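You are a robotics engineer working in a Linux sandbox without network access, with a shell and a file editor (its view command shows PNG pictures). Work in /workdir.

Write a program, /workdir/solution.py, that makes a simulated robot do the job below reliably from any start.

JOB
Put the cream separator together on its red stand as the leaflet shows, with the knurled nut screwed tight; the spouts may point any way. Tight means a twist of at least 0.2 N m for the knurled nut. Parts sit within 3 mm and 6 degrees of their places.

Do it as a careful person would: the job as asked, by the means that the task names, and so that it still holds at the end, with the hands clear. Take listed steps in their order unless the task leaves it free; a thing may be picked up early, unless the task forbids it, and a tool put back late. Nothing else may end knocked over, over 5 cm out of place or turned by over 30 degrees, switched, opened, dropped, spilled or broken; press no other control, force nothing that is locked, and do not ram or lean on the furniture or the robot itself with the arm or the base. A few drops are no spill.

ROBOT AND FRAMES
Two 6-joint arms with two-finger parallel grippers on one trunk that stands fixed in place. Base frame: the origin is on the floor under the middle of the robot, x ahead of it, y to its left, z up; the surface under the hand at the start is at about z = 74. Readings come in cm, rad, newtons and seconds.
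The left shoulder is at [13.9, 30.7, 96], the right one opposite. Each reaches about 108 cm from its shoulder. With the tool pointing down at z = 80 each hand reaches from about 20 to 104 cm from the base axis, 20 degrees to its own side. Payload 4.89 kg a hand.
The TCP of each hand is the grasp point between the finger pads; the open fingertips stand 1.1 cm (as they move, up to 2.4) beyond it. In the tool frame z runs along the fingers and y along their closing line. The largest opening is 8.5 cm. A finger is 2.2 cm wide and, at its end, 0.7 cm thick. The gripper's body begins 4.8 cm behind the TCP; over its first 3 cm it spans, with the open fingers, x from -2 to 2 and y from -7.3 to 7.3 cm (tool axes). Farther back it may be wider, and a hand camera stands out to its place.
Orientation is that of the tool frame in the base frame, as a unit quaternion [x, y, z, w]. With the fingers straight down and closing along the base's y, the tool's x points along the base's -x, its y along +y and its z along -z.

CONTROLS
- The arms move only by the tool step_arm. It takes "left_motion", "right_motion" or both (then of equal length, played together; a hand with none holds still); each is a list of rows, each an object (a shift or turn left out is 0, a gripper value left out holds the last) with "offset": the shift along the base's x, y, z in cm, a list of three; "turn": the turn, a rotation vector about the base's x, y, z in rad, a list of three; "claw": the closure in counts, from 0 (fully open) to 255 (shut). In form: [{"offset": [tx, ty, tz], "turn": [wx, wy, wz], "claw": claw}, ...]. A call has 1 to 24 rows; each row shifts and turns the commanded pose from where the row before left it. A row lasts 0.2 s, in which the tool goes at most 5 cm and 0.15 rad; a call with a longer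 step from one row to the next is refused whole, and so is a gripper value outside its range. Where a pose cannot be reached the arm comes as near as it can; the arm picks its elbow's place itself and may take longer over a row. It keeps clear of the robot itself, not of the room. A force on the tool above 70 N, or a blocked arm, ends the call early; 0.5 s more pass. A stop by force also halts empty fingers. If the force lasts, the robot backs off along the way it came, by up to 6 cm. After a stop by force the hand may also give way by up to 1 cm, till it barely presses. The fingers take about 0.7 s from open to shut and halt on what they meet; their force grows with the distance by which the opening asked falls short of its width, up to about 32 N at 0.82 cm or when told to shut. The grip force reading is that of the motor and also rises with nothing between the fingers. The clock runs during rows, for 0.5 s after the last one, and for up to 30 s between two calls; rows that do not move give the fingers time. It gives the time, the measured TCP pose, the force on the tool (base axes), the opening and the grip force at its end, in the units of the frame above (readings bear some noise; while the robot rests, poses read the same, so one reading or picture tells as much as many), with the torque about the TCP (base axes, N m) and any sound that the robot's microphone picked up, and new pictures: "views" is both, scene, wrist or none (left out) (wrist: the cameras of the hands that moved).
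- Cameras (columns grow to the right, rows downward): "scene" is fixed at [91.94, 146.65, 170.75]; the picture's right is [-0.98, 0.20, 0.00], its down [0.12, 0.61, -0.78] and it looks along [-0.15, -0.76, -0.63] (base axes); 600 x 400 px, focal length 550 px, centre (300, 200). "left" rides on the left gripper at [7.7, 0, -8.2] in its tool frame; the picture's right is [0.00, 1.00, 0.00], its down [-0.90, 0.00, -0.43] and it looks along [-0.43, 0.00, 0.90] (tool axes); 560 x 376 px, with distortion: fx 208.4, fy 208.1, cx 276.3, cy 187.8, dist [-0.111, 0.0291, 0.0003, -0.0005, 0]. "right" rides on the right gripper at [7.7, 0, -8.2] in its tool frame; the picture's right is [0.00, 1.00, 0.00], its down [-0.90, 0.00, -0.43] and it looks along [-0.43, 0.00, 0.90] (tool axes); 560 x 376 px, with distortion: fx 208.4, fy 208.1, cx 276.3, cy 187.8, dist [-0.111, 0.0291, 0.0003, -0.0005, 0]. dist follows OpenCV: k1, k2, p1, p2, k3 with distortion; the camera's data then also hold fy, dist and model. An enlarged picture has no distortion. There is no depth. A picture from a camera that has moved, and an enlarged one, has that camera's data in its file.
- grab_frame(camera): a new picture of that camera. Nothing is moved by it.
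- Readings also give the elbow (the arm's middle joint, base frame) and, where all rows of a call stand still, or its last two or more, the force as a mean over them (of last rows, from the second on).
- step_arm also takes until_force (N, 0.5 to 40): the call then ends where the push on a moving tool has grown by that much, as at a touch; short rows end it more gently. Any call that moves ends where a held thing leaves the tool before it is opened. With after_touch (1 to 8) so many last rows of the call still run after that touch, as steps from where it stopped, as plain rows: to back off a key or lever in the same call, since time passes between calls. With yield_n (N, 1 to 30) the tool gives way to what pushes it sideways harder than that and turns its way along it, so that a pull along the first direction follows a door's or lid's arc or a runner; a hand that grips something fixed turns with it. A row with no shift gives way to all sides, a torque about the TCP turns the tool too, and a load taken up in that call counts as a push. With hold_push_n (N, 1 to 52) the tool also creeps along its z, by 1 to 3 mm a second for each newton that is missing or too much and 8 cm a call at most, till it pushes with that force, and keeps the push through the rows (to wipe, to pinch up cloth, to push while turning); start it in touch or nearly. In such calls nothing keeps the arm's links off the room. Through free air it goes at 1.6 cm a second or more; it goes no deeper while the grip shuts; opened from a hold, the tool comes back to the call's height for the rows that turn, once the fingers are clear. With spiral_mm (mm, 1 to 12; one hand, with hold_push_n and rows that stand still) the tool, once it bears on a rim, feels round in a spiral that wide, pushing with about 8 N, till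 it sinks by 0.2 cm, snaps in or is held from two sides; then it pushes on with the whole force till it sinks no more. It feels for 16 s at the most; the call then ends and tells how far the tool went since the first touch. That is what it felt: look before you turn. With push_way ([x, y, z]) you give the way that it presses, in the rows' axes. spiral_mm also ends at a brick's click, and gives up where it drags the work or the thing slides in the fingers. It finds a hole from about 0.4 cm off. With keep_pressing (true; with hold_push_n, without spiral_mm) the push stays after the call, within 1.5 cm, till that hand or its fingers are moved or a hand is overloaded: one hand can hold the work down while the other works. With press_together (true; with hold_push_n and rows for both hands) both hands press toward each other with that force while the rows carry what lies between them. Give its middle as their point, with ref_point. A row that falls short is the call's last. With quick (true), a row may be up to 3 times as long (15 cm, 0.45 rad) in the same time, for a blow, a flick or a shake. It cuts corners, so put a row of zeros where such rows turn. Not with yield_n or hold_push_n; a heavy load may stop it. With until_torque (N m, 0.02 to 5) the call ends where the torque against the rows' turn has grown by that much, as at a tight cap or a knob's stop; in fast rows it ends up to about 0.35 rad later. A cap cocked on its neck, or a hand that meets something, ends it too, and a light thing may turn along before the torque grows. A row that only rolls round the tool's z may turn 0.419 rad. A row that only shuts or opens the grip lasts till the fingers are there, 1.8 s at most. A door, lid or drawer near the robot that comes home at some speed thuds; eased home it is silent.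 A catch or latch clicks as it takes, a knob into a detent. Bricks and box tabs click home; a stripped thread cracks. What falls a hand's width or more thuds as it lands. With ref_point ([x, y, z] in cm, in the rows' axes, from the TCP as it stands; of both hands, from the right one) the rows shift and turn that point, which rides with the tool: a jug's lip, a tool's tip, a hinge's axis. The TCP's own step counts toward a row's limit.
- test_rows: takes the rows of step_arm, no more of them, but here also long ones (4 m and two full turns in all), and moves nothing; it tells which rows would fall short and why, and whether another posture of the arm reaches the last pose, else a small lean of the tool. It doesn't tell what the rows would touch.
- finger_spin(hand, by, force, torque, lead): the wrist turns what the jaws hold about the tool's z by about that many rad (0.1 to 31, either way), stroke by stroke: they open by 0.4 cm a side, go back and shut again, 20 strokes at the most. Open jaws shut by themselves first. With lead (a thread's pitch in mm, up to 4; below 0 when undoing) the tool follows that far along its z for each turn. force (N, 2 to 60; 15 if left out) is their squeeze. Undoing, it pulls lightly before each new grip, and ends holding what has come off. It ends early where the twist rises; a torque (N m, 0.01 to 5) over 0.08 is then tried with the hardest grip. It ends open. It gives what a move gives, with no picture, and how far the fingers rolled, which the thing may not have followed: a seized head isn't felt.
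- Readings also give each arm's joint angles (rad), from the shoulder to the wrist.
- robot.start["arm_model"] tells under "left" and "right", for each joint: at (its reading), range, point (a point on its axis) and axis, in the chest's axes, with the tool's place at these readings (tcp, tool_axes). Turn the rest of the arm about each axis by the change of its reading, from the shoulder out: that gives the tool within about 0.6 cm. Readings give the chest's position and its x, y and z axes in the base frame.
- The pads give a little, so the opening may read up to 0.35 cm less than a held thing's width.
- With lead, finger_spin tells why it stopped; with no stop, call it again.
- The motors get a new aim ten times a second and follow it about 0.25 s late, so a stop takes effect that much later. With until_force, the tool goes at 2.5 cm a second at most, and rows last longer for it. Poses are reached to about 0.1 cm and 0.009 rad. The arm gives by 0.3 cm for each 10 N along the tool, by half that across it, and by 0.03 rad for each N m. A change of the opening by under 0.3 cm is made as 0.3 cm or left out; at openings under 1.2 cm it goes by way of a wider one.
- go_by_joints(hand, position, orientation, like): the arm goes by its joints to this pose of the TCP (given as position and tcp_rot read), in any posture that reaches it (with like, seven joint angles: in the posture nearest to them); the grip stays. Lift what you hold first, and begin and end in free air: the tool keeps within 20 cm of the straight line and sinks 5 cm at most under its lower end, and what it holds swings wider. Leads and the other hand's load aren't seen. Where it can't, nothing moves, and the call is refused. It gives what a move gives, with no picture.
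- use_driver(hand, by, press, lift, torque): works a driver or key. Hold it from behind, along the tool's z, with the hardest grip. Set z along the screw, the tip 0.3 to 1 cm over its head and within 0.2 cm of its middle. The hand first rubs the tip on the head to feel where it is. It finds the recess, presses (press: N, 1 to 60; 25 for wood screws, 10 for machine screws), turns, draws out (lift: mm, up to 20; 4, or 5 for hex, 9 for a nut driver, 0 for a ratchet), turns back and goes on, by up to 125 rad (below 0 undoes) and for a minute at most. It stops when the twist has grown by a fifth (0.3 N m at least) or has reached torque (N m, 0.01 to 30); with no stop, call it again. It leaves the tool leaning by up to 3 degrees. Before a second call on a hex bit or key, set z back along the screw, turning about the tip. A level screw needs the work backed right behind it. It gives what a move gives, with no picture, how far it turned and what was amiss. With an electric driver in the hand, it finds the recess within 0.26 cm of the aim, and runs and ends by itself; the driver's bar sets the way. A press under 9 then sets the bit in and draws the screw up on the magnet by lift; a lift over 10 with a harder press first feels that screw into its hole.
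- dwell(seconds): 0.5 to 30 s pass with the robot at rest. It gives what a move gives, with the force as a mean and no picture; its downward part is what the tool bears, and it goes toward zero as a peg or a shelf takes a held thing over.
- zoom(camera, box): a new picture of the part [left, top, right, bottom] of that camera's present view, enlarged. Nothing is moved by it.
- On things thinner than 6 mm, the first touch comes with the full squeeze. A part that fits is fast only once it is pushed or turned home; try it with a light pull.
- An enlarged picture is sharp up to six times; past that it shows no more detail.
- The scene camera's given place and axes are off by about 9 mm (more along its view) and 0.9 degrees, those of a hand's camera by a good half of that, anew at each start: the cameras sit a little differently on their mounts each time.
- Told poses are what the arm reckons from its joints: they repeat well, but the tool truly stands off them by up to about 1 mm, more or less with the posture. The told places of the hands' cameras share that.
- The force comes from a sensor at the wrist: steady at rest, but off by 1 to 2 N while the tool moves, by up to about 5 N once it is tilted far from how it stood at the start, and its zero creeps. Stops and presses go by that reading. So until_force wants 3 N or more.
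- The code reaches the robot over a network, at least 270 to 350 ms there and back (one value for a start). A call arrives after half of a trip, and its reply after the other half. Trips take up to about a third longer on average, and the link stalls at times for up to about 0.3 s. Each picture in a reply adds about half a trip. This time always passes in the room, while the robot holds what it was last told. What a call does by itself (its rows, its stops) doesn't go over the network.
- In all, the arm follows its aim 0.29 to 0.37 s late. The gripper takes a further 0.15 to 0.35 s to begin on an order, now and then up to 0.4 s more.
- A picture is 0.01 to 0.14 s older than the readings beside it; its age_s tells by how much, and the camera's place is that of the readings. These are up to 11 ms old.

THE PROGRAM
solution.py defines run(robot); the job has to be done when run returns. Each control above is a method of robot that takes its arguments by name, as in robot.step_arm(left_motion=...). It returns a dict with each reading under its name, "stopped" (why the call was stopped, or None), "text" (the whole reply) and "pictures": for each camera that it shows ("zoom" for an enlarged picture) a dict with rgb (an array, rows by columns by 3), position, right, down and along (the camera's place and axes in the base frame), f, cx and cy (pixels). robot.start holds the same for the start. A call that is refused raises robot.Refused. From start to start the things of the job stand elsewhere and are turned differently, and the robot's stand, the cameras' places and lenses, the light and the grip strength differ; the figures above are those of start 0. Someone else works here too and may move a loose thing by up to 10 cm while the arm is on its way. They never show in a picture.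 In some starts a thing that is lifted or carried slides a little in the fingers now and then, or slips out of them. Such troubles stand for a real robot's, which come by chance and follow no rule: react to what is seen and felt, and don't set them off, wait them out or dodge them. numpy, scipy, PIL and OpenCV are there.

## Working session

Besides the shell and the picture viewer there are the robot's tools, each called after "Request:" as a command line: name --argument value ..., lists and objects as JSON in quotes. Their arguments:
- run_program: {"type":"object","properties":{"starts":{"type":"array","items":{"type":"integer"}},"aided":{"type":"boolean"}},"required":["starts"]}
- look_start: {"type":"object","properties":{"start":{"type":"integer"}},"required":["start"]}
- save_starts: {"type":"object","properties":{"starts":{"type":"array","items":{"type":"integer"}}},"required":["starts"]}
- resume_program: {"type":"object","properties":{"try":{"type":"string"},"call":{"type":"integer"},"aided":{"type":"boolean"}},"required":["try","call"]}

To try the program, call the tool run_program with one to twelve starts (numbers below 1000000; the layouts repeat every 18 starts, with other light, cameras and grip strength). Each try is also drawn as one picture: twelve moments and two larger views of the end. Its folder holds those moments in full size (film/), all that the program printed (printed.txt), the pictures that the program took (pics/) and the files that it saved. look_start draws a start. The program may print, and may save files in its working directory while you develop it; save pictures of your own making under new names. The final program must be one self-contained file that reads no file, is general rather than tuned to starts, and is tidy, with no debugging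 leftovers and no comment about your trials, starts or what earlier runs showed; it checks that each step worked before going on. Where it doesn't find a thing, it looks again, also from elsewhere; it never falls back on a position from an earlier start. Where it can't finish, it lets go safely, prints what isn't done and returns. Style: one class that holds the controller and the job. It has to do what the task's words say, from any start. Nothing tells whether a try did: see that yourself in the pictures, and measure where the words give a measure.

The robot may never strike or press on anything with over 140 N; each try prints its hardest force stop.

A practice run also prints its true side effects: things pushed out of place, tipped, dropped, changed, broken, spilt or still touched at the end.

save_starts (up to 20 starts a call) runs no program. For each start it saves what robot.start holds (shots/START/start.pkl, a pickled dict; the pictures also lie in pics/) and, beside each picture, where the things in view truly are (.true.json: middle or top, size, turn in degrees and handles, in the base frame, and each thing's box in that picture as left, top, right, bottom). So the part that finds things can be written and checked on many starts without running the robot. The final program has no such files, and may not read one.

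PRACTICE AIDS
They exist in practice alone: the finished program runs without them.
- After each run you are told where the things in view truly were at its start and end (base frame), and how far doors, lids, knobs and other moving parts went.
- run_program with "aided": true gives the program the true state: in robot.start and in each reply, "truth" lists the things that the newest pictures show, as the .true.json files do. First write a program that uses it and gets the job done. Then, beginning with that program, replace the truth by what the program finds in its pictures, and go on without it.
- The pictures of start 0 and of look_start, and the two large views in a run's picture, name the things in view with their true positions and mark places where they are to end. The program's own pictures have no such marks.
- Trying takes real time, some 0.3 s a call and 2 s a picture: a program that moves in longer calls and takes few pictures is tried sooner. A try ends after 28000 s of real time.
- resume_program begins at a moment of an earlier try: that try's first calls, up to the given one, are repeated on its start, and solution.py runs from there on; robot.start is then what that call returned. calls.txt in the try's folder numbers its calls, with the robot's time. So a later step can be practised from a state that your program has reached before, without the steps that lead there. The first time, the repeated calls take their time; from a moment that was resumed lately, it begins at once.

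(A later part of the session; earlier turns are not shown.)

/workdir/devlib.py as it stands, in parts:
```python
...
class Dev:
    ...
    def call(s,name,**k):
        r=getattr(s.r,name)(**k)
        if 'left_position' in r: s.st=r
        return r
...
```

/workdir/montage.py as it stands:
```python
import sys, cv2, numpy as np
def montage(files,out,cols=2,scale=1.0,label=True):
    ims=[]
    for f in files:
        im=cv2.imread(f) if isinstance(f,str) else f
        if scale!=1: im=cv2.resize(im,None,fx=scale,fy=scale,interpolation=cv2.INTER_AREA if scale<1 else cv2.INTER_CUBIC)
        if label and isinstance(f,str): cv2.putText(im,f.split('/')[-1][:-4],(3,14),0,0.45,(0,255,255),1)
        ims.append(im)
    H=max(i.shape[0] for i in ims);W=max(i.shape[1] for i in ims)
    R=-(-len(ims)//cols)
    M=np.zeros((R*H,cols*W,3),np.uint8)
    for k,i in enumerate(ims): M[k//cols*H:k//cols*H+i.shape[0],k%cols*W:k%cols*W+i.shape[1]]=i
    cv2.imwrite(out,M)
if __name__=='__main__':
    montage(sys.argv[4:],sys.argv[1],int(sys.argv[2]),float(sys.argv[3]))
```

View /workdir/tmp/a.png

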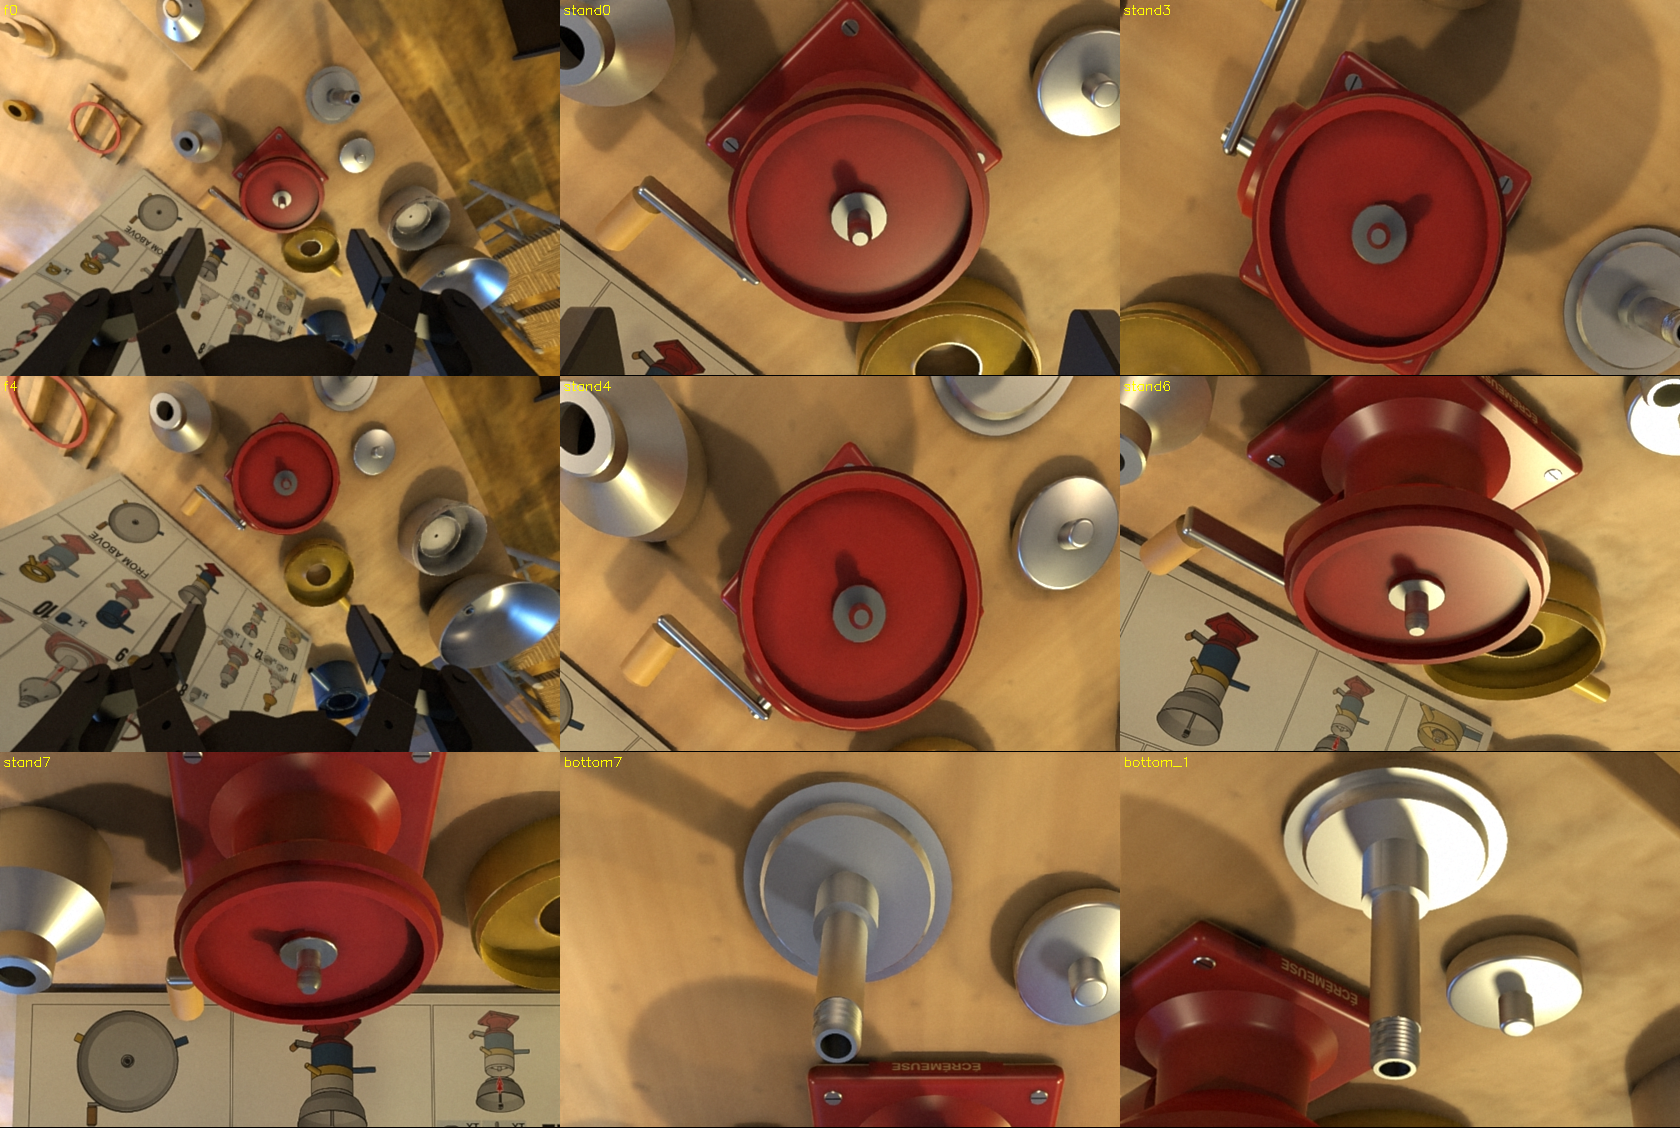

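```bash
cd /workdir/runs/004_start0; python3 ../../montage.py ../../tmp/a.png 3 1 disc_0.png disc_1.png neck_1.png hood_0.png hood_1.png ring_1.png plug_1.png nut_1.png float_1.png;  python3 ../../montage.py ../../tmp/b.png 3 1 chamber_0.png chamber_1.png cream_1.png cream_0.png tank_0.png tank_1.png skim_0.png skim_1.png ring_0.png
```

```text
(no output)
```

View /workdir/tmp/a.png

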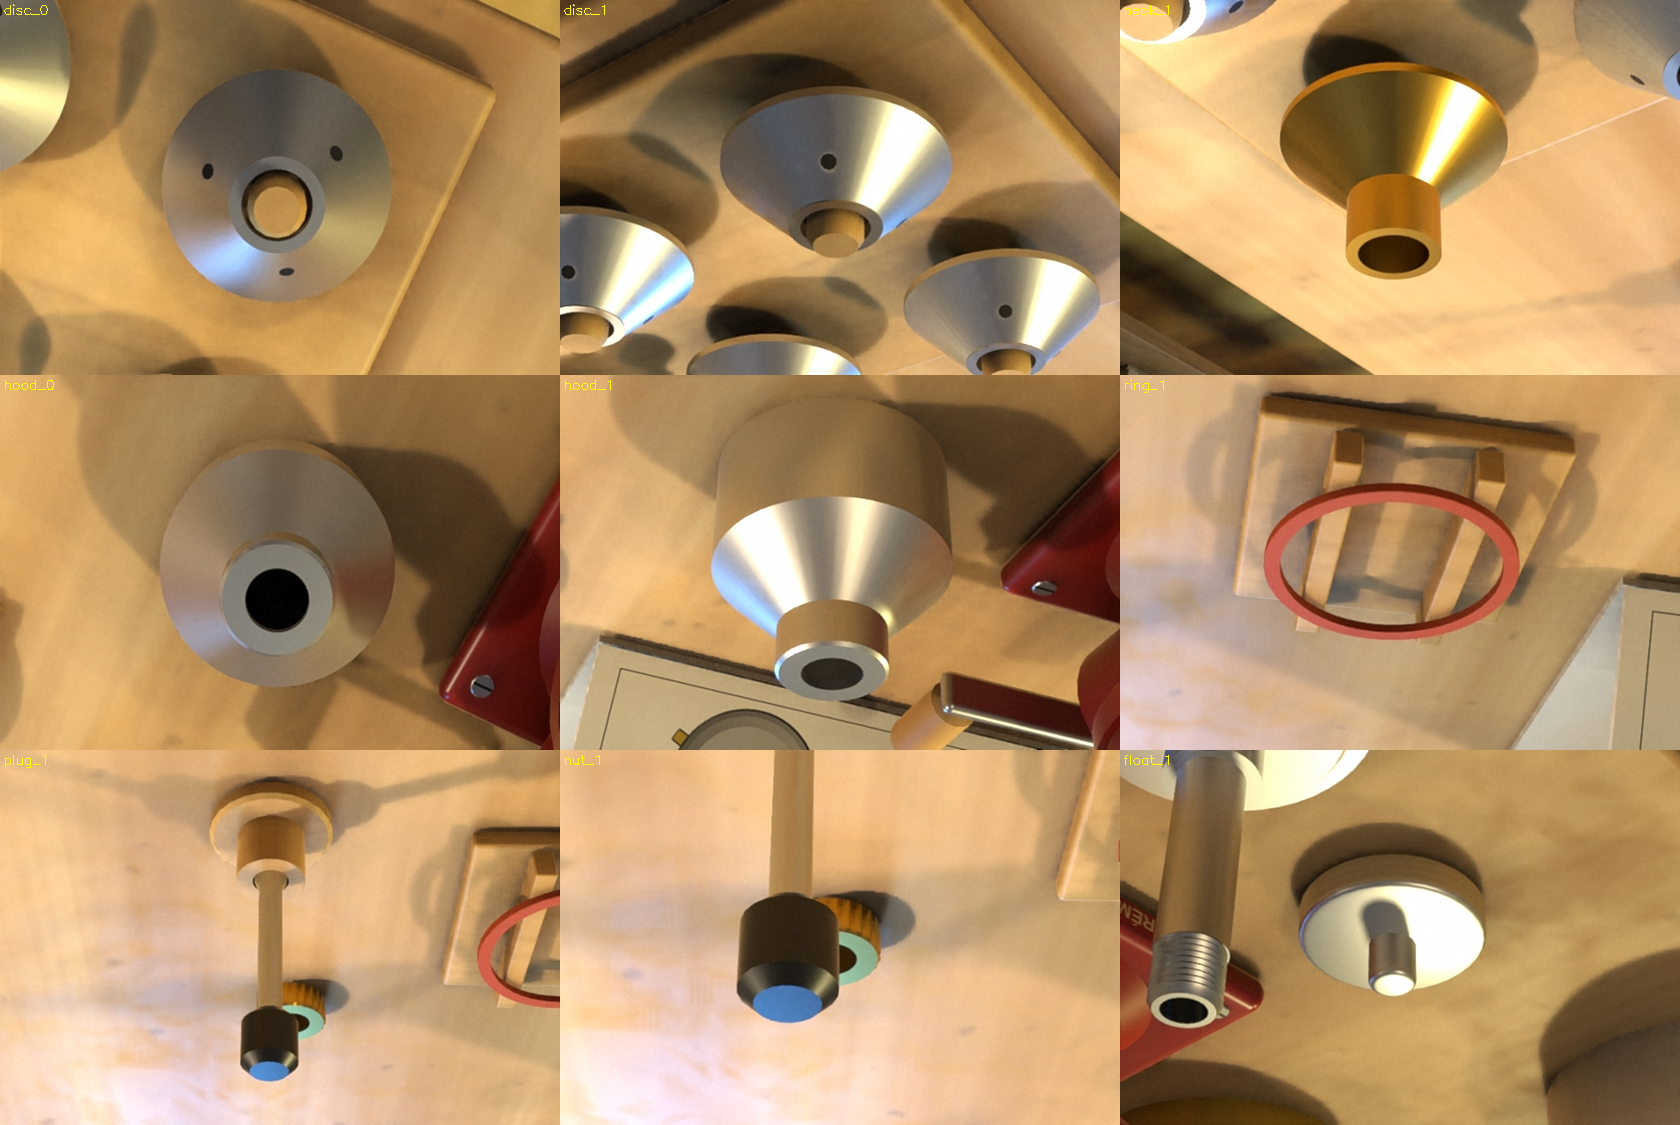

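View /workdir/tmp/b.png

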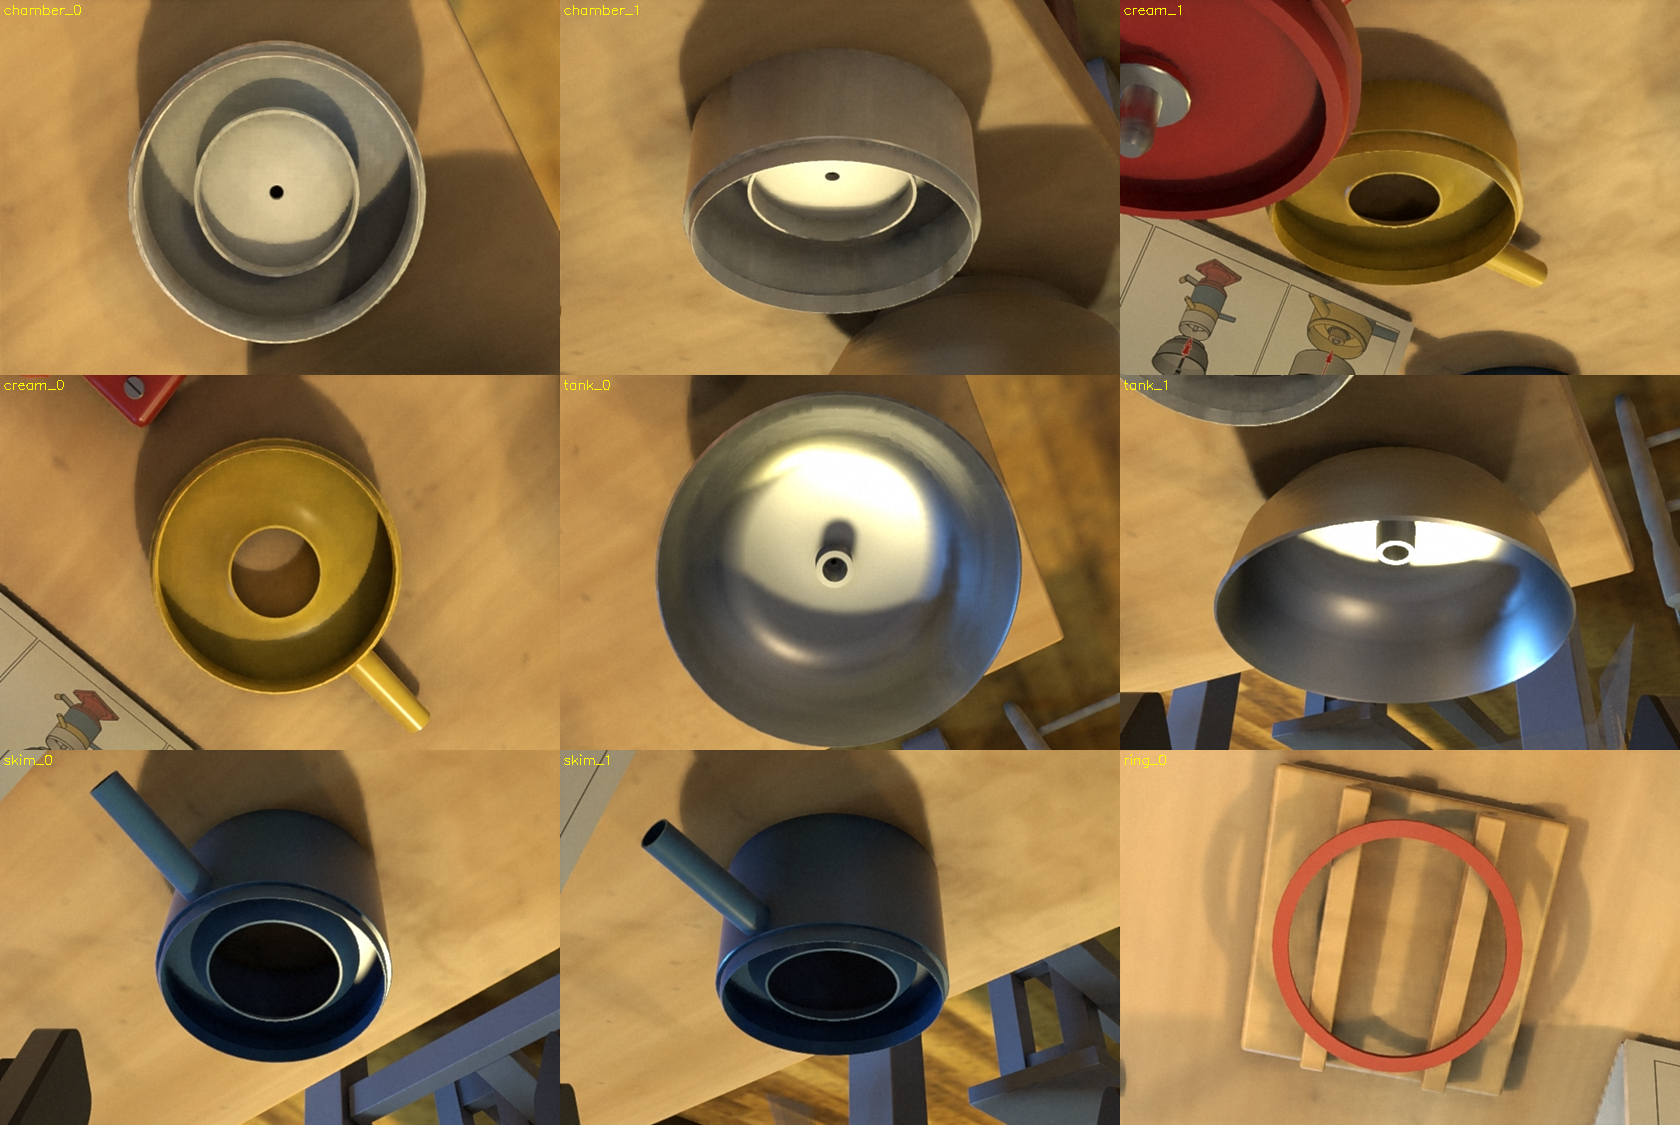

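```bash
cd /workdir; cat > geo.py <<'EOF'
import numpy as np, cv2, pickle
from scipy.spatial.transform import Rotation as Rot
from scipy.optimize import least_squares
from scipy.ndimage import map_coordinates
def load(run): return {e['name']:e for e in pickle.load(open(f'runs/{run}/log.pkl','rb'))}
def cam(p,cal=None):
    R=np.array([p['right'],p['down'],p['along']]).T; c=np.array(p['position'])
    if cal is not None: c=c+R@cal[:3]; R=R@Rot.from_rotvec(cal[3:6]).as_matrix()
    return c,R
def proj(p,X,cal=None):
    c,R=cam(p,cal); q=(X-c)@R; x=q[...,0]/q[...,2]; y=q[...,1]/q[...,2]
    if 'dist' in p:
        k1,k2,p1,p2,_=p['dist']; r2=x*x+y*y; k=1+k1*r2+k2*r2*r2
        x,y=x*k+2*p1*x*y+p2*(r2+2*x*x),y*k+p1*(r2+2*y*y)+2*p2*x*y
    return np.stack([p['cx']+p['f']*x,p['cy']+p.get('fy',p['f'])*y],-1)
def ray(p,u,v,cal=None):
    c,R=cam(p,cal); d=R@np.array([(u-p['cx'])/p['f'],(v-p['cy'])/p['f'],1]); return c,d/np.linalg.norm(d)
def tri(rays):
    A=sum(np.eye(3)-np.outer(d,d) for c,d in rays); b=sum((np.eye(3)-np.outer(d,d))@c for c,d in rays); return np.linalg.solve(A,b)
def grads(p,s=0.8):
    if 'g' not in p:
        im=cv2.GaussianBlur(np.sqrt(p['rgb'].astype(np.float32)+8),(0,0),s)
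        p['g']=(cv2.Sobel(im,-1,1,0)/8,cv2.Sobel(im,-1,0,1)/8)
    return p['g']
def samp(im,uv):
    sh=uv.shape[:-1]; m=uv.reshape(-1,2).astype(np.float32); n=len(m); pad=(-n)%1000
    m=np.vstack([m,np.zeros((pad,2),np.float32)]).reshape(-1,1000,2)
    return cv2.remap(im,m,None,cv2.INTER_LINEAR).reshape(-1,3)[:n].reshape(*sh,3)
def circ(xy,r,z,a): 
    r,z,a=np.broadcast_arrays(r,z,a); return np.stack([xy[0]+r*np.cos(a),xy[1]+r*np.sin(a),z],-1)
def normal(p,xy,r,z,a,cal):
    uv=proj(p,circ(xy,r,z,a),cal); t=proj(p,circ(xy,r,z,a+1e-3),cal)-uv; t/=np.linalg.norm(t,axis=-1,keepdims=True)
    return uv,np.stack([t[...,1],-t[...,0]],-1)
def strength(p,uv,n):
    gx,gy=grads(p); return np.linalg.norm(samp(gx,uv)*n[...,:1]+samp(gy,uv)*n[...,1:],axis=-1)
def edges(p,xy,r,z,cal,w,N=90):
    a=np.arange(N)*2*np.pi/N; uv,n=normal(p,xy,r,z,a,cal)
    s=np.arange(-w,w+.01,0.25); G=strength(p,uv[:,None]+n[:,None]*s[None,:,None],n[:,None])
    k=np.argmax(G*np.exp(-0.5*(s/w)**2*1.5),1); ok=(k>0)&(k<len(s)-1)&(G[np.arange(N),k]>0.15)
    return a[ok],(uv+n*s[k][:,None])[ok],n[ok]
def rzmap(ps,xy,cal,rr,zz):
    a=np.arange(72)*2*np.pi/72; out=0
    for p in ps:
        uv,n=normal(p,xy,rr[None,:,None],zz[:,None,None],a[None,None,:],cal)
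        G=strength(p,uv,n); T=strength(p,uv,n[...,::-1]*[1,-1])
        out=out+np.clip(G-2*T,0,0.5).mean(-1)
    return out/len(ps)
def draw(p,xy,circles,cal,sc=2):
    im=cv2.resize(p['rgb'][:,:,::-1].copy(),None,fx=sc,fy=sc,interpolation=cv2.INTER_CUBIC)
    for r,z in circles:
        for u in proj(p,circ(xy,r,z,np.arange(60)*np.pi/30),cal): cv2.circle(im,tuple(np.round((u+.5)*sc-.5).astype(int).tolist()),1,(0,255,0),-1)
    return im
EOF
cat > t1.py <<'EOF'
from geo import *
from montage import montage
L=load('004_start0')
clicks={'stand0':(299,217),'stand3':(259,234),'stand4':(299,239),'stand6':(297,219),'stand7':(308,201)}
X=tri([ray(L[k]['pic'],*v) for k,v in clicks.items()]); print(X)
def res(x): return np.concatenate([proj(L[k]['pic'],x[:3],x[3:])-v for k,v in clicks.items()]+[x[3:6]/0.3,x[6:]/0.006])
x=least_squares(res,np.r_[X,np.zeros(6)]).x; print(x.round(3),res(x).round(1))
ps=[L[f'stand{i}']['pic'] for i in range(8)]
rr=np.arange(0.2,6.5,0.02); zz=np.arange(80,87,0.02)
M=rzmap(ps,x[:2],x[3:],rr,zz)
from scipy.ndimage import maximum_filter
pk=np.argwhere((M==maximum_filter(M,9))&(M>0.1))
for i,j in sorted(pk,key=lambda t:-M[t[0],t[1]])[:14]: print(round(rr[j],2),round(zz[i],2),M[i,j].round(2))
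np.save('tmp/x.npy',x)
EOF
python3 t1.py
```

```text
[69.82655832 32.84219945 82.53794579]
[ 6.9672e+01  3.2893e+01  8.2472e+01 -1.2500e-01 -1.7900e-01 -4.8400e-01
 -1.0000e-03  8.0000e-03 -3.0000e-03] [-0.1  0.9  0.1  0.3 -0.6 -0.9 -0.  -0.4  0.5 -0.  -0.4 -0.6 -1.6 -0.1
  1.3 -0.5]
1.2 82.52 0.45
0.3 84.24 0.44
4.7 82.82 0.43
5.12 82.8 0.43
5.54 82.16 0.41
5.34 82.38 0.38
5.6 81.4 0.31
5.42 81.64 0.29
4.82 81.82 0.28
5.26 81.96 0.28
0.52 83.68 0.28
0.48 83.98 0.26
0.52 82.6 0.26
4.56 83.56 0.23
```

```bash
cd /workdir; cat > t2.py <<'EOF'
from geo import *
from montage import montage
L=load('004_start0'); x=np.load('tmp/x.npy')
ps=[L[f'stand{i}']['pic'] for i in range(8)]
C=np.array([(1.2,82.5),(.3,84.24),(4.7,82.82),(5.12,82.8)])
v=np.r_[x[:2],x[3:],C.ravel()]
for w in (3,2,1.5,1.5):
    obs=[(p,j,*edges(p,v[:2],v[8+2*j],v[9+2*j],v[2:8],w)) for p in ps for j in range(4)]
    def res(v): return np.concatenate([((proj(p,circ(v[:2],v[8+2*j],v[9+2*j],a),v[2:8])-uv)*n).sum(1) for p,j,a,uv,n in obs])
    s=least_squares(res,v,loss='cauchy',f_scale=0.4); v=s.x
    print(v.round(4),np.median(abs(s.fun)))
cal=v[2:8]; np.save('tmp/cal0.npy',cal)
from scipy.ndimage import maximum_filter
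P={'stand':(v[:2],6,(74,85),[f'stand{i}' for i in range(8)]),'bottom':([57.4,40.1],4.2,(73.8,84),['bottom_0','bottom_1','bottom6','bottom7']),'disc':([42.2,26.6],3.2,(75.5,79.5),None),'neck':([36.3,8.6],3.2,(75.5,80.5),None),'hood':([62.9,21.2],4,(73.8,82),None),'ring':([61.5,5.4],4.2,(75.5,77),None),'plug':([49.9,0.2],2.6,(73.8,85),None),'nut':([59,-7.2],2,(73.8,76),None),
   'float':([66,44.8],3.2,(73.8,77.5),None),'chamber':([77,56.8],6,(73.8,79.5),None),'cream':([83.7,38.8],6,(73.8,78),None),'tank':([90.5,67.5],9.5,(73.8,82.5),None),'skim':([111.1,46],6,(73.8,82),None)}
for k,(xy,rm,(z0,z1),names) in P.items():
    ps=[L[n]['pic'] for n in (names or [k+'_0',k+'_1'])]
    best=None; xy=np.array(xy,float)
    if k!='stand':
      for stp in (0.1,0.04,0.02):
        rr=np.arange(0.2,rm,0.04); zz=np.arange(max(z0,z1-2.5),z1,0.05)
        sc=[(np.sort(rzmap(ps,xy+[dx*stp,dy*stp],cal,rr,zz).ravel())[-10:].sum(),dx,dy) for dx in (-1,0,1) for dy in (-1,0,1)]
        xy=xy+np.array(max(sc)[1:])*stp
    rr=np.arange(0.15,rm,0.02); zz=np.arange(z0,z1,0.02)
    M=rzmap(ps,xy,cal,rr,zz)
    pk=np.argwhere((M==maximum_filter(M,9))&(M>0.1))
    print(k,xy.round(2),' '.join(f'({rr[j]:.2f},{zz[i]-74:.2f}):{M[i,j]:.2f}' for i,j in sorted(pk,key=lambda t:-M[t[0],t[1]])[:11]))
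EOF
time python3 t2.py
```

```text
[ 6.96874e+01  3.29081e+01 -1.34300e-01 -7.23000e-02 -5.85200e-01
  3.00000e-04  9.20000e-03 -5.70000e-03  1.19330e+00  8.26013e+01
  3.06500e-01  8.43475e+01  4.68540e+00  8.29274e+01  5.12840e+00
  8.29328e+01] 0.20959546637669257
[ 6.96892e+01  3.29107e+01 -1.35700e-01 -5.49000e-02 -5.98000e-01
  4.00000e-04  9.40000e-03 -6.10000e-03  1.19260e+00  8.26179e+01
  3.08400e-01  8.43650e+01  4.68250e+00  8.29457e+01  5.12820e+00
  8.29524e+01] 0.1664675740158509
[ 6.96898e+01  3.29115e+01 -1.35200e-01 -5.07000e-02 -5.99700e-01
  5.00000e-04  9.40000e-03 -6.20000e-03  1.19290e+00  8.26208e+01
  3.08800e-01  8.43681e+01  4.68170e+00  8.29494e+01  5.12800e+00
  8.29562e+01] 0.20063614683083475
[ 6.96900e+01  3.29118e+01 -1.36100e-01 -4.85000e-02 -6.01100e-01
  5.00000e-04  9.40000e-03 -6.30000e-03  1.19300e+00  8.26227e+01
  3.08900e-01  8.43698e+01  4.68130e+00  8.29514e+01  5.12810e+00
  8.29584e+01] 0.2258386800377467
stand [69.69 32.91] (1.21,8.66):0.46 (0.27,10.36):0.46 (4.69,8.94):0.45 (5.13,8.92):0.45 (5.53,8.32):0.42 (5.33,8.58):0.40 (5.27,8.80):0.37 (5.41,7.78):0.31 (5.61,7.60):0.31 (0.49,10.08):0.28 (4.85,7.94):0.28
bottom [57.46 40.2 ] (0.45,9.46):0.50 (0.47,9.46):0.50 (0.49,9.46):0.50 (0.45,9.48):0.50 (0.47,9.48):0.50 (0.49,9.48):0.50 (0.51,9.48):0.50 (0.45,9.50):0.50 (0.47,9.50):0.50 (0.49,9.50):0.50 (0.51,9.50):0.50
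disc [42.2  26.66] (0.87,4.64):0.42 (2.91,2.86):0.39 (0.53,5.16):0.37 (1.15,4.60):0.35 (0.85,4.88):0.32 (0.71,5.02):0.31 (0.85,4.38):0.30 (2.93,2.66):0.28 (0.75,5.30):0.27 (0.59,5.44):0.20 (0.97,5.46):0.18
neck [36.28  8.6 ] (0.85,6.14):0.50 (0.85,6.16):0.50 (0.85,6.18):0.50 (0.87,6.18):0.50 (0.85,6.20):0.50 (0.87,6.20):0.50 (0.85,6.22):0.50 (0.87,6.22):0.50 (0.85,6.24):0.50 (1.15,6.20):0.45 (2.91,2.90):0.43
hood [62.92 21.22] (0.85,7.30):0.50 (0.87,7.30):0.50 (0.89,7.30):0.50 (0.83,7.32):0.50 (0.85,7.32):0.50 (0.87,7.32):0.50 (0.89,7.32):0.50 (0.83,7.34):0.50 (0.85,7.34):0.50 (0.87,7.34):0.50 (0.89,7.34):0.50
ring [61.56  5.4 ] (3.79,2.42):0.47 (3.35,2.46):0.46 (3.83,2.18):0.40 (3.33,2.12):0.39 (3.25,2.84):0.25 (3.41,1.84):0.24 (3.97,1.74):0.19 (3.61,2.22):0.17 (3.55,2.66):0.15 (2.99,2.74):0.13 (2.61,2.94):0.12
plug [49.94  0.22] (0.93,10.18):0.43 (0.63,2.98):0.37 (0.57,10.46):0.35 (2.19,0.80):0.34 (0.91,8.78):0.28 (2.19,1.06):0.24 (0.83,9.84):0.23 (1.21,2.98):0.23 (1.19,0.96):0.22 (2.23,0.12):0.22 (2.19,0.32):0.22
nut [59.02 -7.18] (0.83,1.34):0.32 (1.41,1.32):0.32 (1.53,0.06):0.14 (1.27,1.68):0.14 (1.13,1.86):0.13 (0.97,0.96):0.13 (1.73,0.72):0.12 (1.11,0.74):0.12 (1.55,0.80):0.12 (1.87,0.52):0.12 (1.33,-0.10):0.11
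float [66.   44.76] (2.73,1.26):0.45 (0.65,2.86):0.33 (2.77,0.32):0.22 (2.93,0.48):0.20 (0.59,3.38):0.19 (0.75,2.04):0.16 (0.75,1.86):0.15 (0.65,2.44):0.14 (0.63,2.32):0.14 (0.69,1.54):0.14 (1.25,0.16):0.11
chamber [77.02 56.84] (0.25,1.56):0.50 (0.27,1.56):0.50 (0.29,1.56):0.50 (0.25,1.58):0.50 (0.27,1.58):0.50 (0.29,1.58):0.50 (0.25,1.60):0.50 (0.27,1.60):0.50 (0.29,1.60):0.50 (0.27,1.62):0.50 (0.29,1.62):0.50
cream [83.66 38.78] (1.97,2.06):0.50 (1.97,2.08):0.50 (1.99,2.08):0.50 (1.97,2.10):0.50 (1.99,2.10):0.50 (1.97,2.12):0.50 (1.99,2.12):0.50 (5.17,3.38):0.45 (5.23,2.50):0.36 (5.53,2.76):0.31 (5.43,2.42):0.30
tank [90.6  67.52] (0.69,2.96):0.50 (0.71,2.96):0.50 (0.73,2.96):0.50 (0.75,2.96):0.50 (0.67,2.98):0.50 (0.69,2.98):0.50 (0.71,2.98):0.50 (0.73,2.98):0.50 (0.75,2.98):0.50 (0.77,2.98):0.50 (0.79,2.98):0.50
skim [111.26  45.98] (3.03,6.12):0.50 (3.03,6.14):0.50 (3.05,6.14):0.50 (3.27,6.14):0.50 (3.01,6.16):0.50 (3.03,6.16):0.50 (3.05,6.16):0.50 (3.07,6.16):0.50 (3.09,6.16):0.50 (3.25,6.16):0.50 (3.27,6.16):0.50
real	2m12.297s
user	1m49.334s
sys	0m23.382s
```

```bash
cd /workdir; sed -i 's/out=out+np.clip(G-2\*T,0,0.5).mean(-1)/out=out+np.sqrt(np.clip(G-2*T,0,9)).mean(-1)/' geo.py; cat > t3.py <<'EOF'
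from geo import *
from montage import montage
from scipy.ndimage import maximum_filter
L=load('004_start0'); cal=np.load('tmp/cal0.npy')
P={'bottom':([57.42,40.14],4.2,(73.8,84),['bottom_0','bottom_1','bottom6','bottom7']),'disc':([42.2,26.66],3.2,(75.5,79.5),None),'neck':([36.28,8.6],3.2,(75.5,80.5),None),'hood':([62.92,21.22],4,(73.8,82),None),
   'chamber':([77.02,56.84],6,(73.8,79.5),None),'cream':([83.66,38.78],6,(73.8,78),None),'tank':([90.6,67.52],9.5,(73.8,82.5),None),'skim':([111.26,45.98],6,(73.8,82),None)}
for k,(xy,rm,(z0,z1),names) in P.items():
    ps=[L[n]['pic'] for n in (names or [k+'_0',k+'_1'])]
    rr=np.arange(0.15,rm,0.025); zz=np.arange(z0,z1,0.03)
    M=rzmap(ps,xy,cal,rr,zz)
    pk=np.argwhere((M==maximum_filter(M,7))&(M>0.1))
    print(k,' '.join(f'({rr[j]:.2f},{zz[i]-74.13:.2f}):{M[i,j]:.2f}' for i,j in sorted(pk,key=lambda t:-M[t[0],t[1]])[:13]))
# side profile: resample the oblique view on the vertical plane through the axis, facing the camera
def side(name,xy,rm,z1,ppc):
    p=L[name]['pic']; c,_=cam(p,cal); d=np.array(xy)-c[:2]; d/=np.linalg.norm(d); t=np.array([d[1],-d[0]])
    u=np.arange(-rm,rm,1/ppc); z=np.arange(z1,-1,-1/ppc)
    X=np.stack(np.broadcast_arrays(xy[0]+t[0]*u[None],xy[1]+t[1]*u[None],74.13+z[:,None]),-1)
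    im=cv2.remap(p['rgb'][:,:,::-1].copy(),proj(p,X,cal).astype(np.float32),None,cv2.INTER_CUBIC)
    for k in range(0,int(z1)+1):
        y=int((z1-k)*ppc); cv2.line(im,(int(rm*ppc)-4,y),(int(rm*ppc)+4,y),(0,255,0),1); cv2.putText(im,str(k),(2,y+4),0,0.4,(0,255,0))
        for j in range(-int(rm),int(rm)+1): cv2.circle(im,(int((rm+j)*ppc),y),1,(0,255,0),-1)
    return im
montage([side('bottom_1',[57.42,40.14],4.5,10,50),side('plug_1',[49.94,.22],4.5,11,46),side('stand7',[69.69,32.91],6,12,42),side('tank_1',[90.6,67.52],10,12,27)],'tmp/a.png',4)
EOF
time python3 t3.py
```

```text
bottom (0.47,9.39):1.40 (3.90,0.48):1.05 (3.10,1.11):0.68 (3.25,0.51):0.52 (0.80,7.98):0.41 (3.37,-0.03):0.39 (3.22,-0.18):0.39 (0.15,9.69):0.36 (3.47,-0.30):0.34 (3.52,1.05):0.34 (0.77,3.06):0.33 (0.17,8.91):0.32 (0.15,9.09):0.31
disc (0.85,4.52):1.19 (0.70,4.88):0.78 (0.72,4.61):0.78 (0.82,4.25):0.77 (2.90,2.72):0.75 (1.15,4.49):0.74 (0.55,5.03):0.73 (0.72,5.15):0.59 (2.92,2.51):0.50 (0.60,5.33):0.50 (0.97,5.33):0.42 (0.97,3.59):0.35 (0.40,2.48):0.33
neck (0.85,6.05):1.57 (2.90,2.75):0.96 (1.15,6.05):0.95 (2.92,2.54):0.68 (0.55,5.15):0.67 (0.80,5.81):0.54 (0.85,4.28):0.54 (0.67,5.09):0.51 (1.15,4.52):0.49 (0.67,5.93):0.47 (1.12,5.87):0.47 (0.50,5.81):0.41 (1.17,4.73):0.38
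hood (0.85,7.20):1.76 (1.50,7.23):0.76 (3.57,3.69):0.75 (1.60,7.11):0.71 (1.57,5.73):0.54 (0.75,6.54):0.43 (1.25,5.52):0.39 (0.67,6.30):0.37 (1.52,7.62):0.37 (1.55,6.78):0.35 (1.17,7.44):0.32 (0.57,5.76):0.31 (1.07,6.06):0.30
chamber (0.27,1.47):1.60 (5.20,4.65):1.02 (3.22,2.40):0.97 (5.50,4.02):0.67 (5.57,3.57):0.64 (3.22,0.90):0.59 (5.17,3.81):0.57 (5.55,0.81):0.49 (3.15,1.44):0.49 (2.77,2.73):0.49 (2.92,2.85):0.47 (5.57,0.45):0.42 (5.55,0.00):0.41
cream (1.97,1.98):1.61 (5.15,3.24):1.14 (5.25,2.40):0.68 (5.52,2.22):0.61 (5.42,2.31):0.60 (5.52,2.64):0.58 (5.40,3.06):0.56 (5.25,1.65):0.49 (5.52,0.72):0.45 (1.80,2.94):0.43 (5.52,1.53):0.43 (5.40,1.08):0.42 (5.52,1.35):0.41
tank (0.72,2.91):1.85 (9.02,8.01):1.07 (9.17,7.86):1.03 (1.12,2.91):0.96 (0.17,0.96):0.63 (0.97,1.95):0.62 (0.95,1.77):0.62 (1.15,1.14):0.61 (0.45,1.71):0.55 (0.52,2.01):0.51 (1.15,1.44):0.49 (0.92,1.35):0.47 (0.87,3.63):0.47
skim (3.05,6.06):1.80 (3.25,6.06):1.56 (5.12,7.08):1.44 (5.45,6.75):0.90 (5.22,6.18):0.78 (4.07,5.04):0.77 (4.07,5.19):0.77 (4.45,7.68):0.49 (4.40,4.71):0.48 (4.77,6.60):0.48 (5.55,-0.03):0.44 (4.22,7.56):0.42 (4.60,5.10):0.38
real	0m17.942s
user	0m14.187s
sys	0m3.662s
```

View /workdir/tmp/a.png

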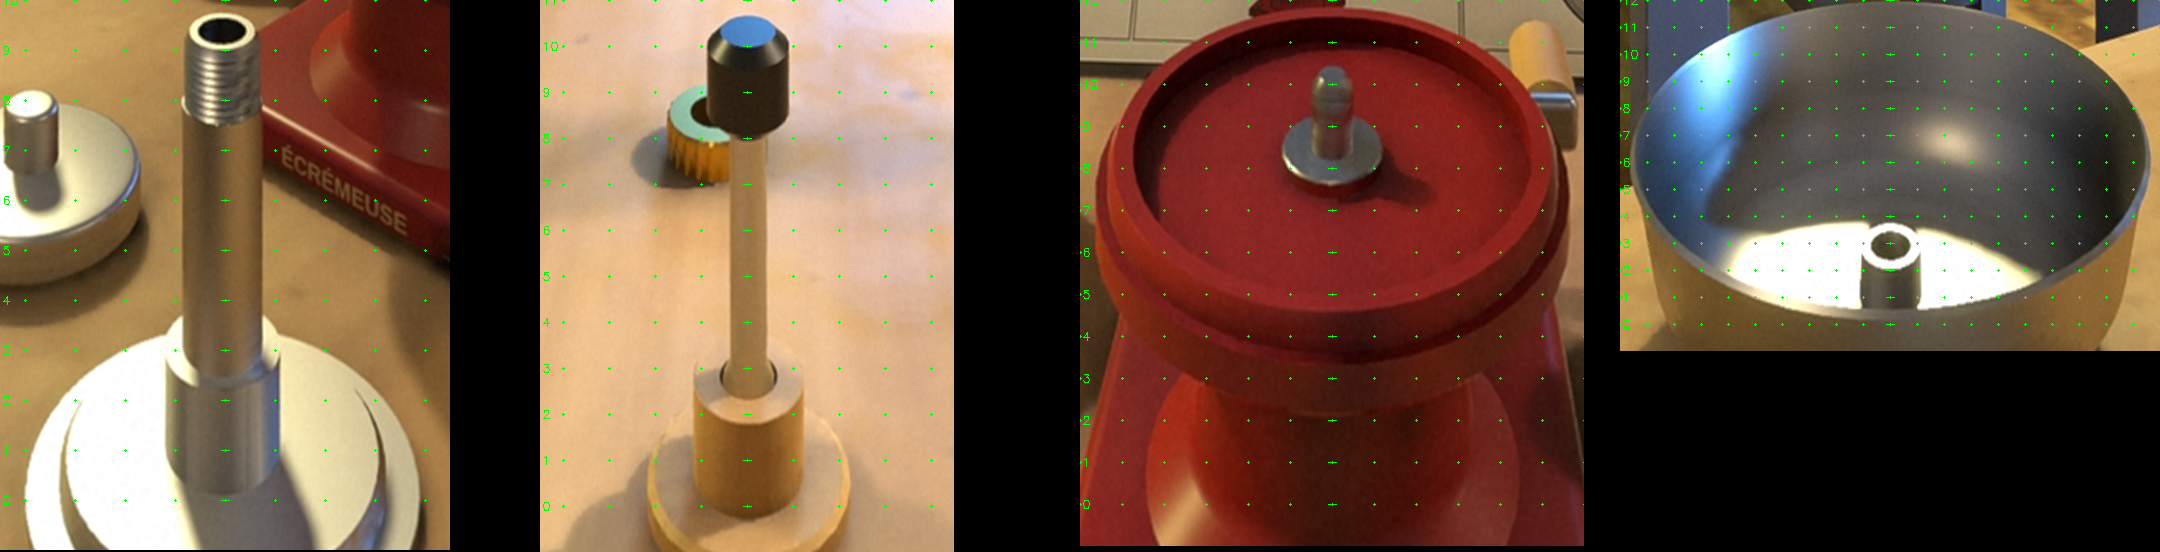

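```bash
cd /workdir
cd runs/004_start0; python3 ../../montage.py ../../tmp/a.png 2 1.5 f1.png f5.png f7.png f3.png
```

```text
(no output)
```

View /workdir/tmp/a.png

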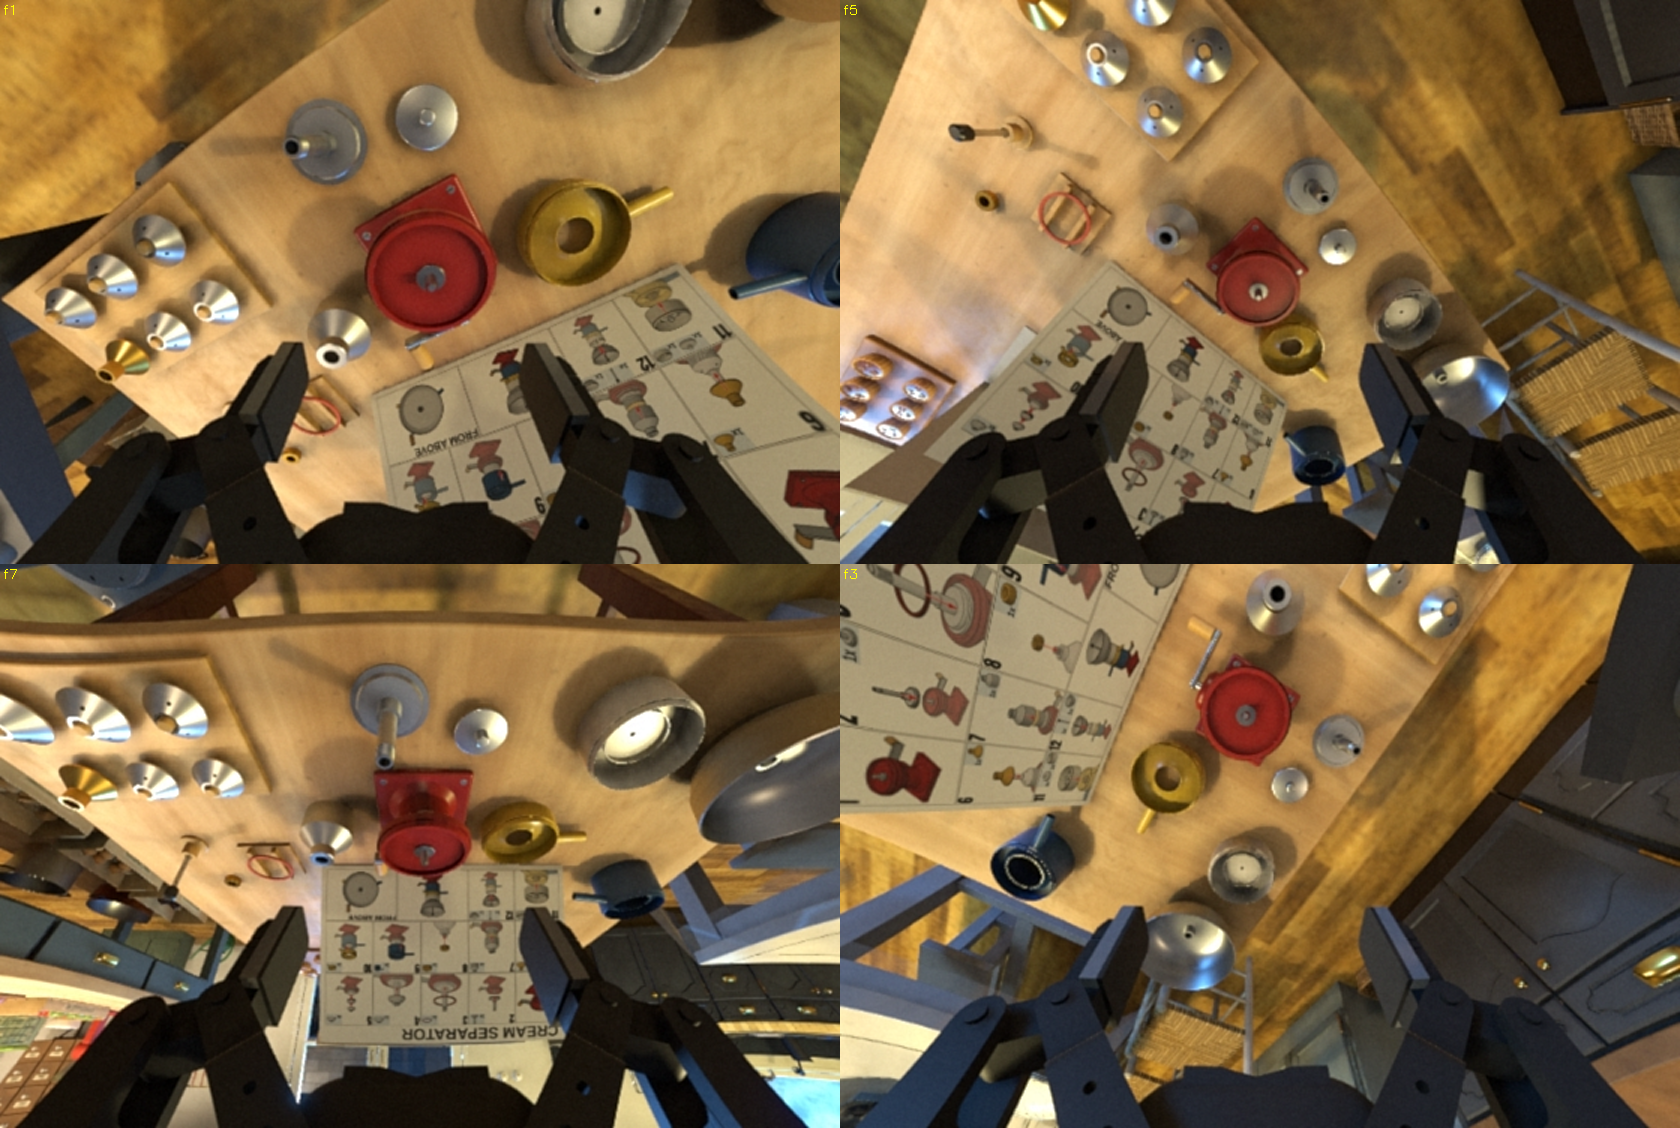

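```bash
cd /workdir; cat > t4.py <<'EOF'
from geo import *
import json
L=load('004_start0'); cal=np.load('tmp/cal0.npy')
def uray(p,u,v,cal=None):
    if 'dist' in p:
        K=np.array([[p['f'],0,p['cx']],[0,p['fy'],p['cy']],[0,0,1]]); x=cv2.undistortPoints(np.array([[[u,v]]],float),K,np.array(p['dist']))[0,0]
        c,R=cam(p,cal); d=R@np.r_[x,1]; return c,d/np.linalg.norm(d)
    return ray(p,u,v,cal)
def onz(r,z): return r[0]+r[1]*(z-r[0][2])/r[1][2]
p=L['f7']['pic']
BR=onz(uray(p,322/1.5,301/1.5,cal),74.1); BL=onz(uray(p,562/1.5,302/1.5,cal),74.1); print(BR,BL,np.linalg.norm(BR-BL))
sc=pickle.load(open('shots/0/start.pkl','rb'))['pictures']['scene']
print('TR',tri([uray(p,320/1.5,478/1.5,cal),uray(sc,248,69)]),'TL',tri([uray(p,572/1.5,482/1.5,cal),uray(sc,137,136)]))
J=lambda n:json.load(open(f'runs/003_start4/pics/{n}_zoom.json'))
r=[uray(J('002'),55/1.4,313/1.4),uray(J('003'),597/1.4,22/1.4),uray(J('004'),356/1.4,537/1.4),uray(J('005'),730/1.4,324/1.4)]
BL,BR=onz(r[2],74),onz(r[3],74); e=(BR-BL)/np.linalg.norm(BR-BL); print(BL,BR,np.linalg.norm(BR-BL))
for z in (96,98,100,102,104,106): 
    a,b=onz(r[0],z),onz(r[1],z); print(z,a.round(1),b.round(1),np.linalg.norm(a-b).round(1))
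sc=pickle.load(open('shots/4/start.pkl','rb'))['pictures']['scene']
print('stand',onz(uray(J('006'),262,187),82.5),'bottom check',onz(uray(J('006'),537,244),83.3))
EOF
python3 t4.py
```

```text
[68.83963544  9.21839648 74.1       ] [99.7300546  39.07405354 74.1       ] 42.96019383768157
TR [ 78.01435374   0.54451451 101.10950155] TL [107.86809282  30.40192774 101.62725746]
[ 95.5706334  -40.17029136  74.        ] [ 53.82102298 -37.80669588  74.        ] 41.81646271191281
96 [ 95.  -58.4  96. ] [ 51.2 -55.9  96. ] 43.8
98 [ 94.8 -56.9  98. ] [ 52.1 -54.4  98. ] 42.8
100 [ 94.7 -55.4 100. ] [ 52.9 -53.  100. ] 41.9
102 [ 94.6 -53.9 102. ] [ 53.7 -51.5 102. ] 40.9
104 [ 94.4 -52.4 104. ] [ 54.6 -50.1 104. ] 40.0
106 [ 94.3 -50.9 106. ] [ 55.4 -48.7 106. ] 39.0
stand [ 72.54701448 -24.75402094  82.5       ] bottom check [ 60.51091136 -14.48335491  83.3       ]
```

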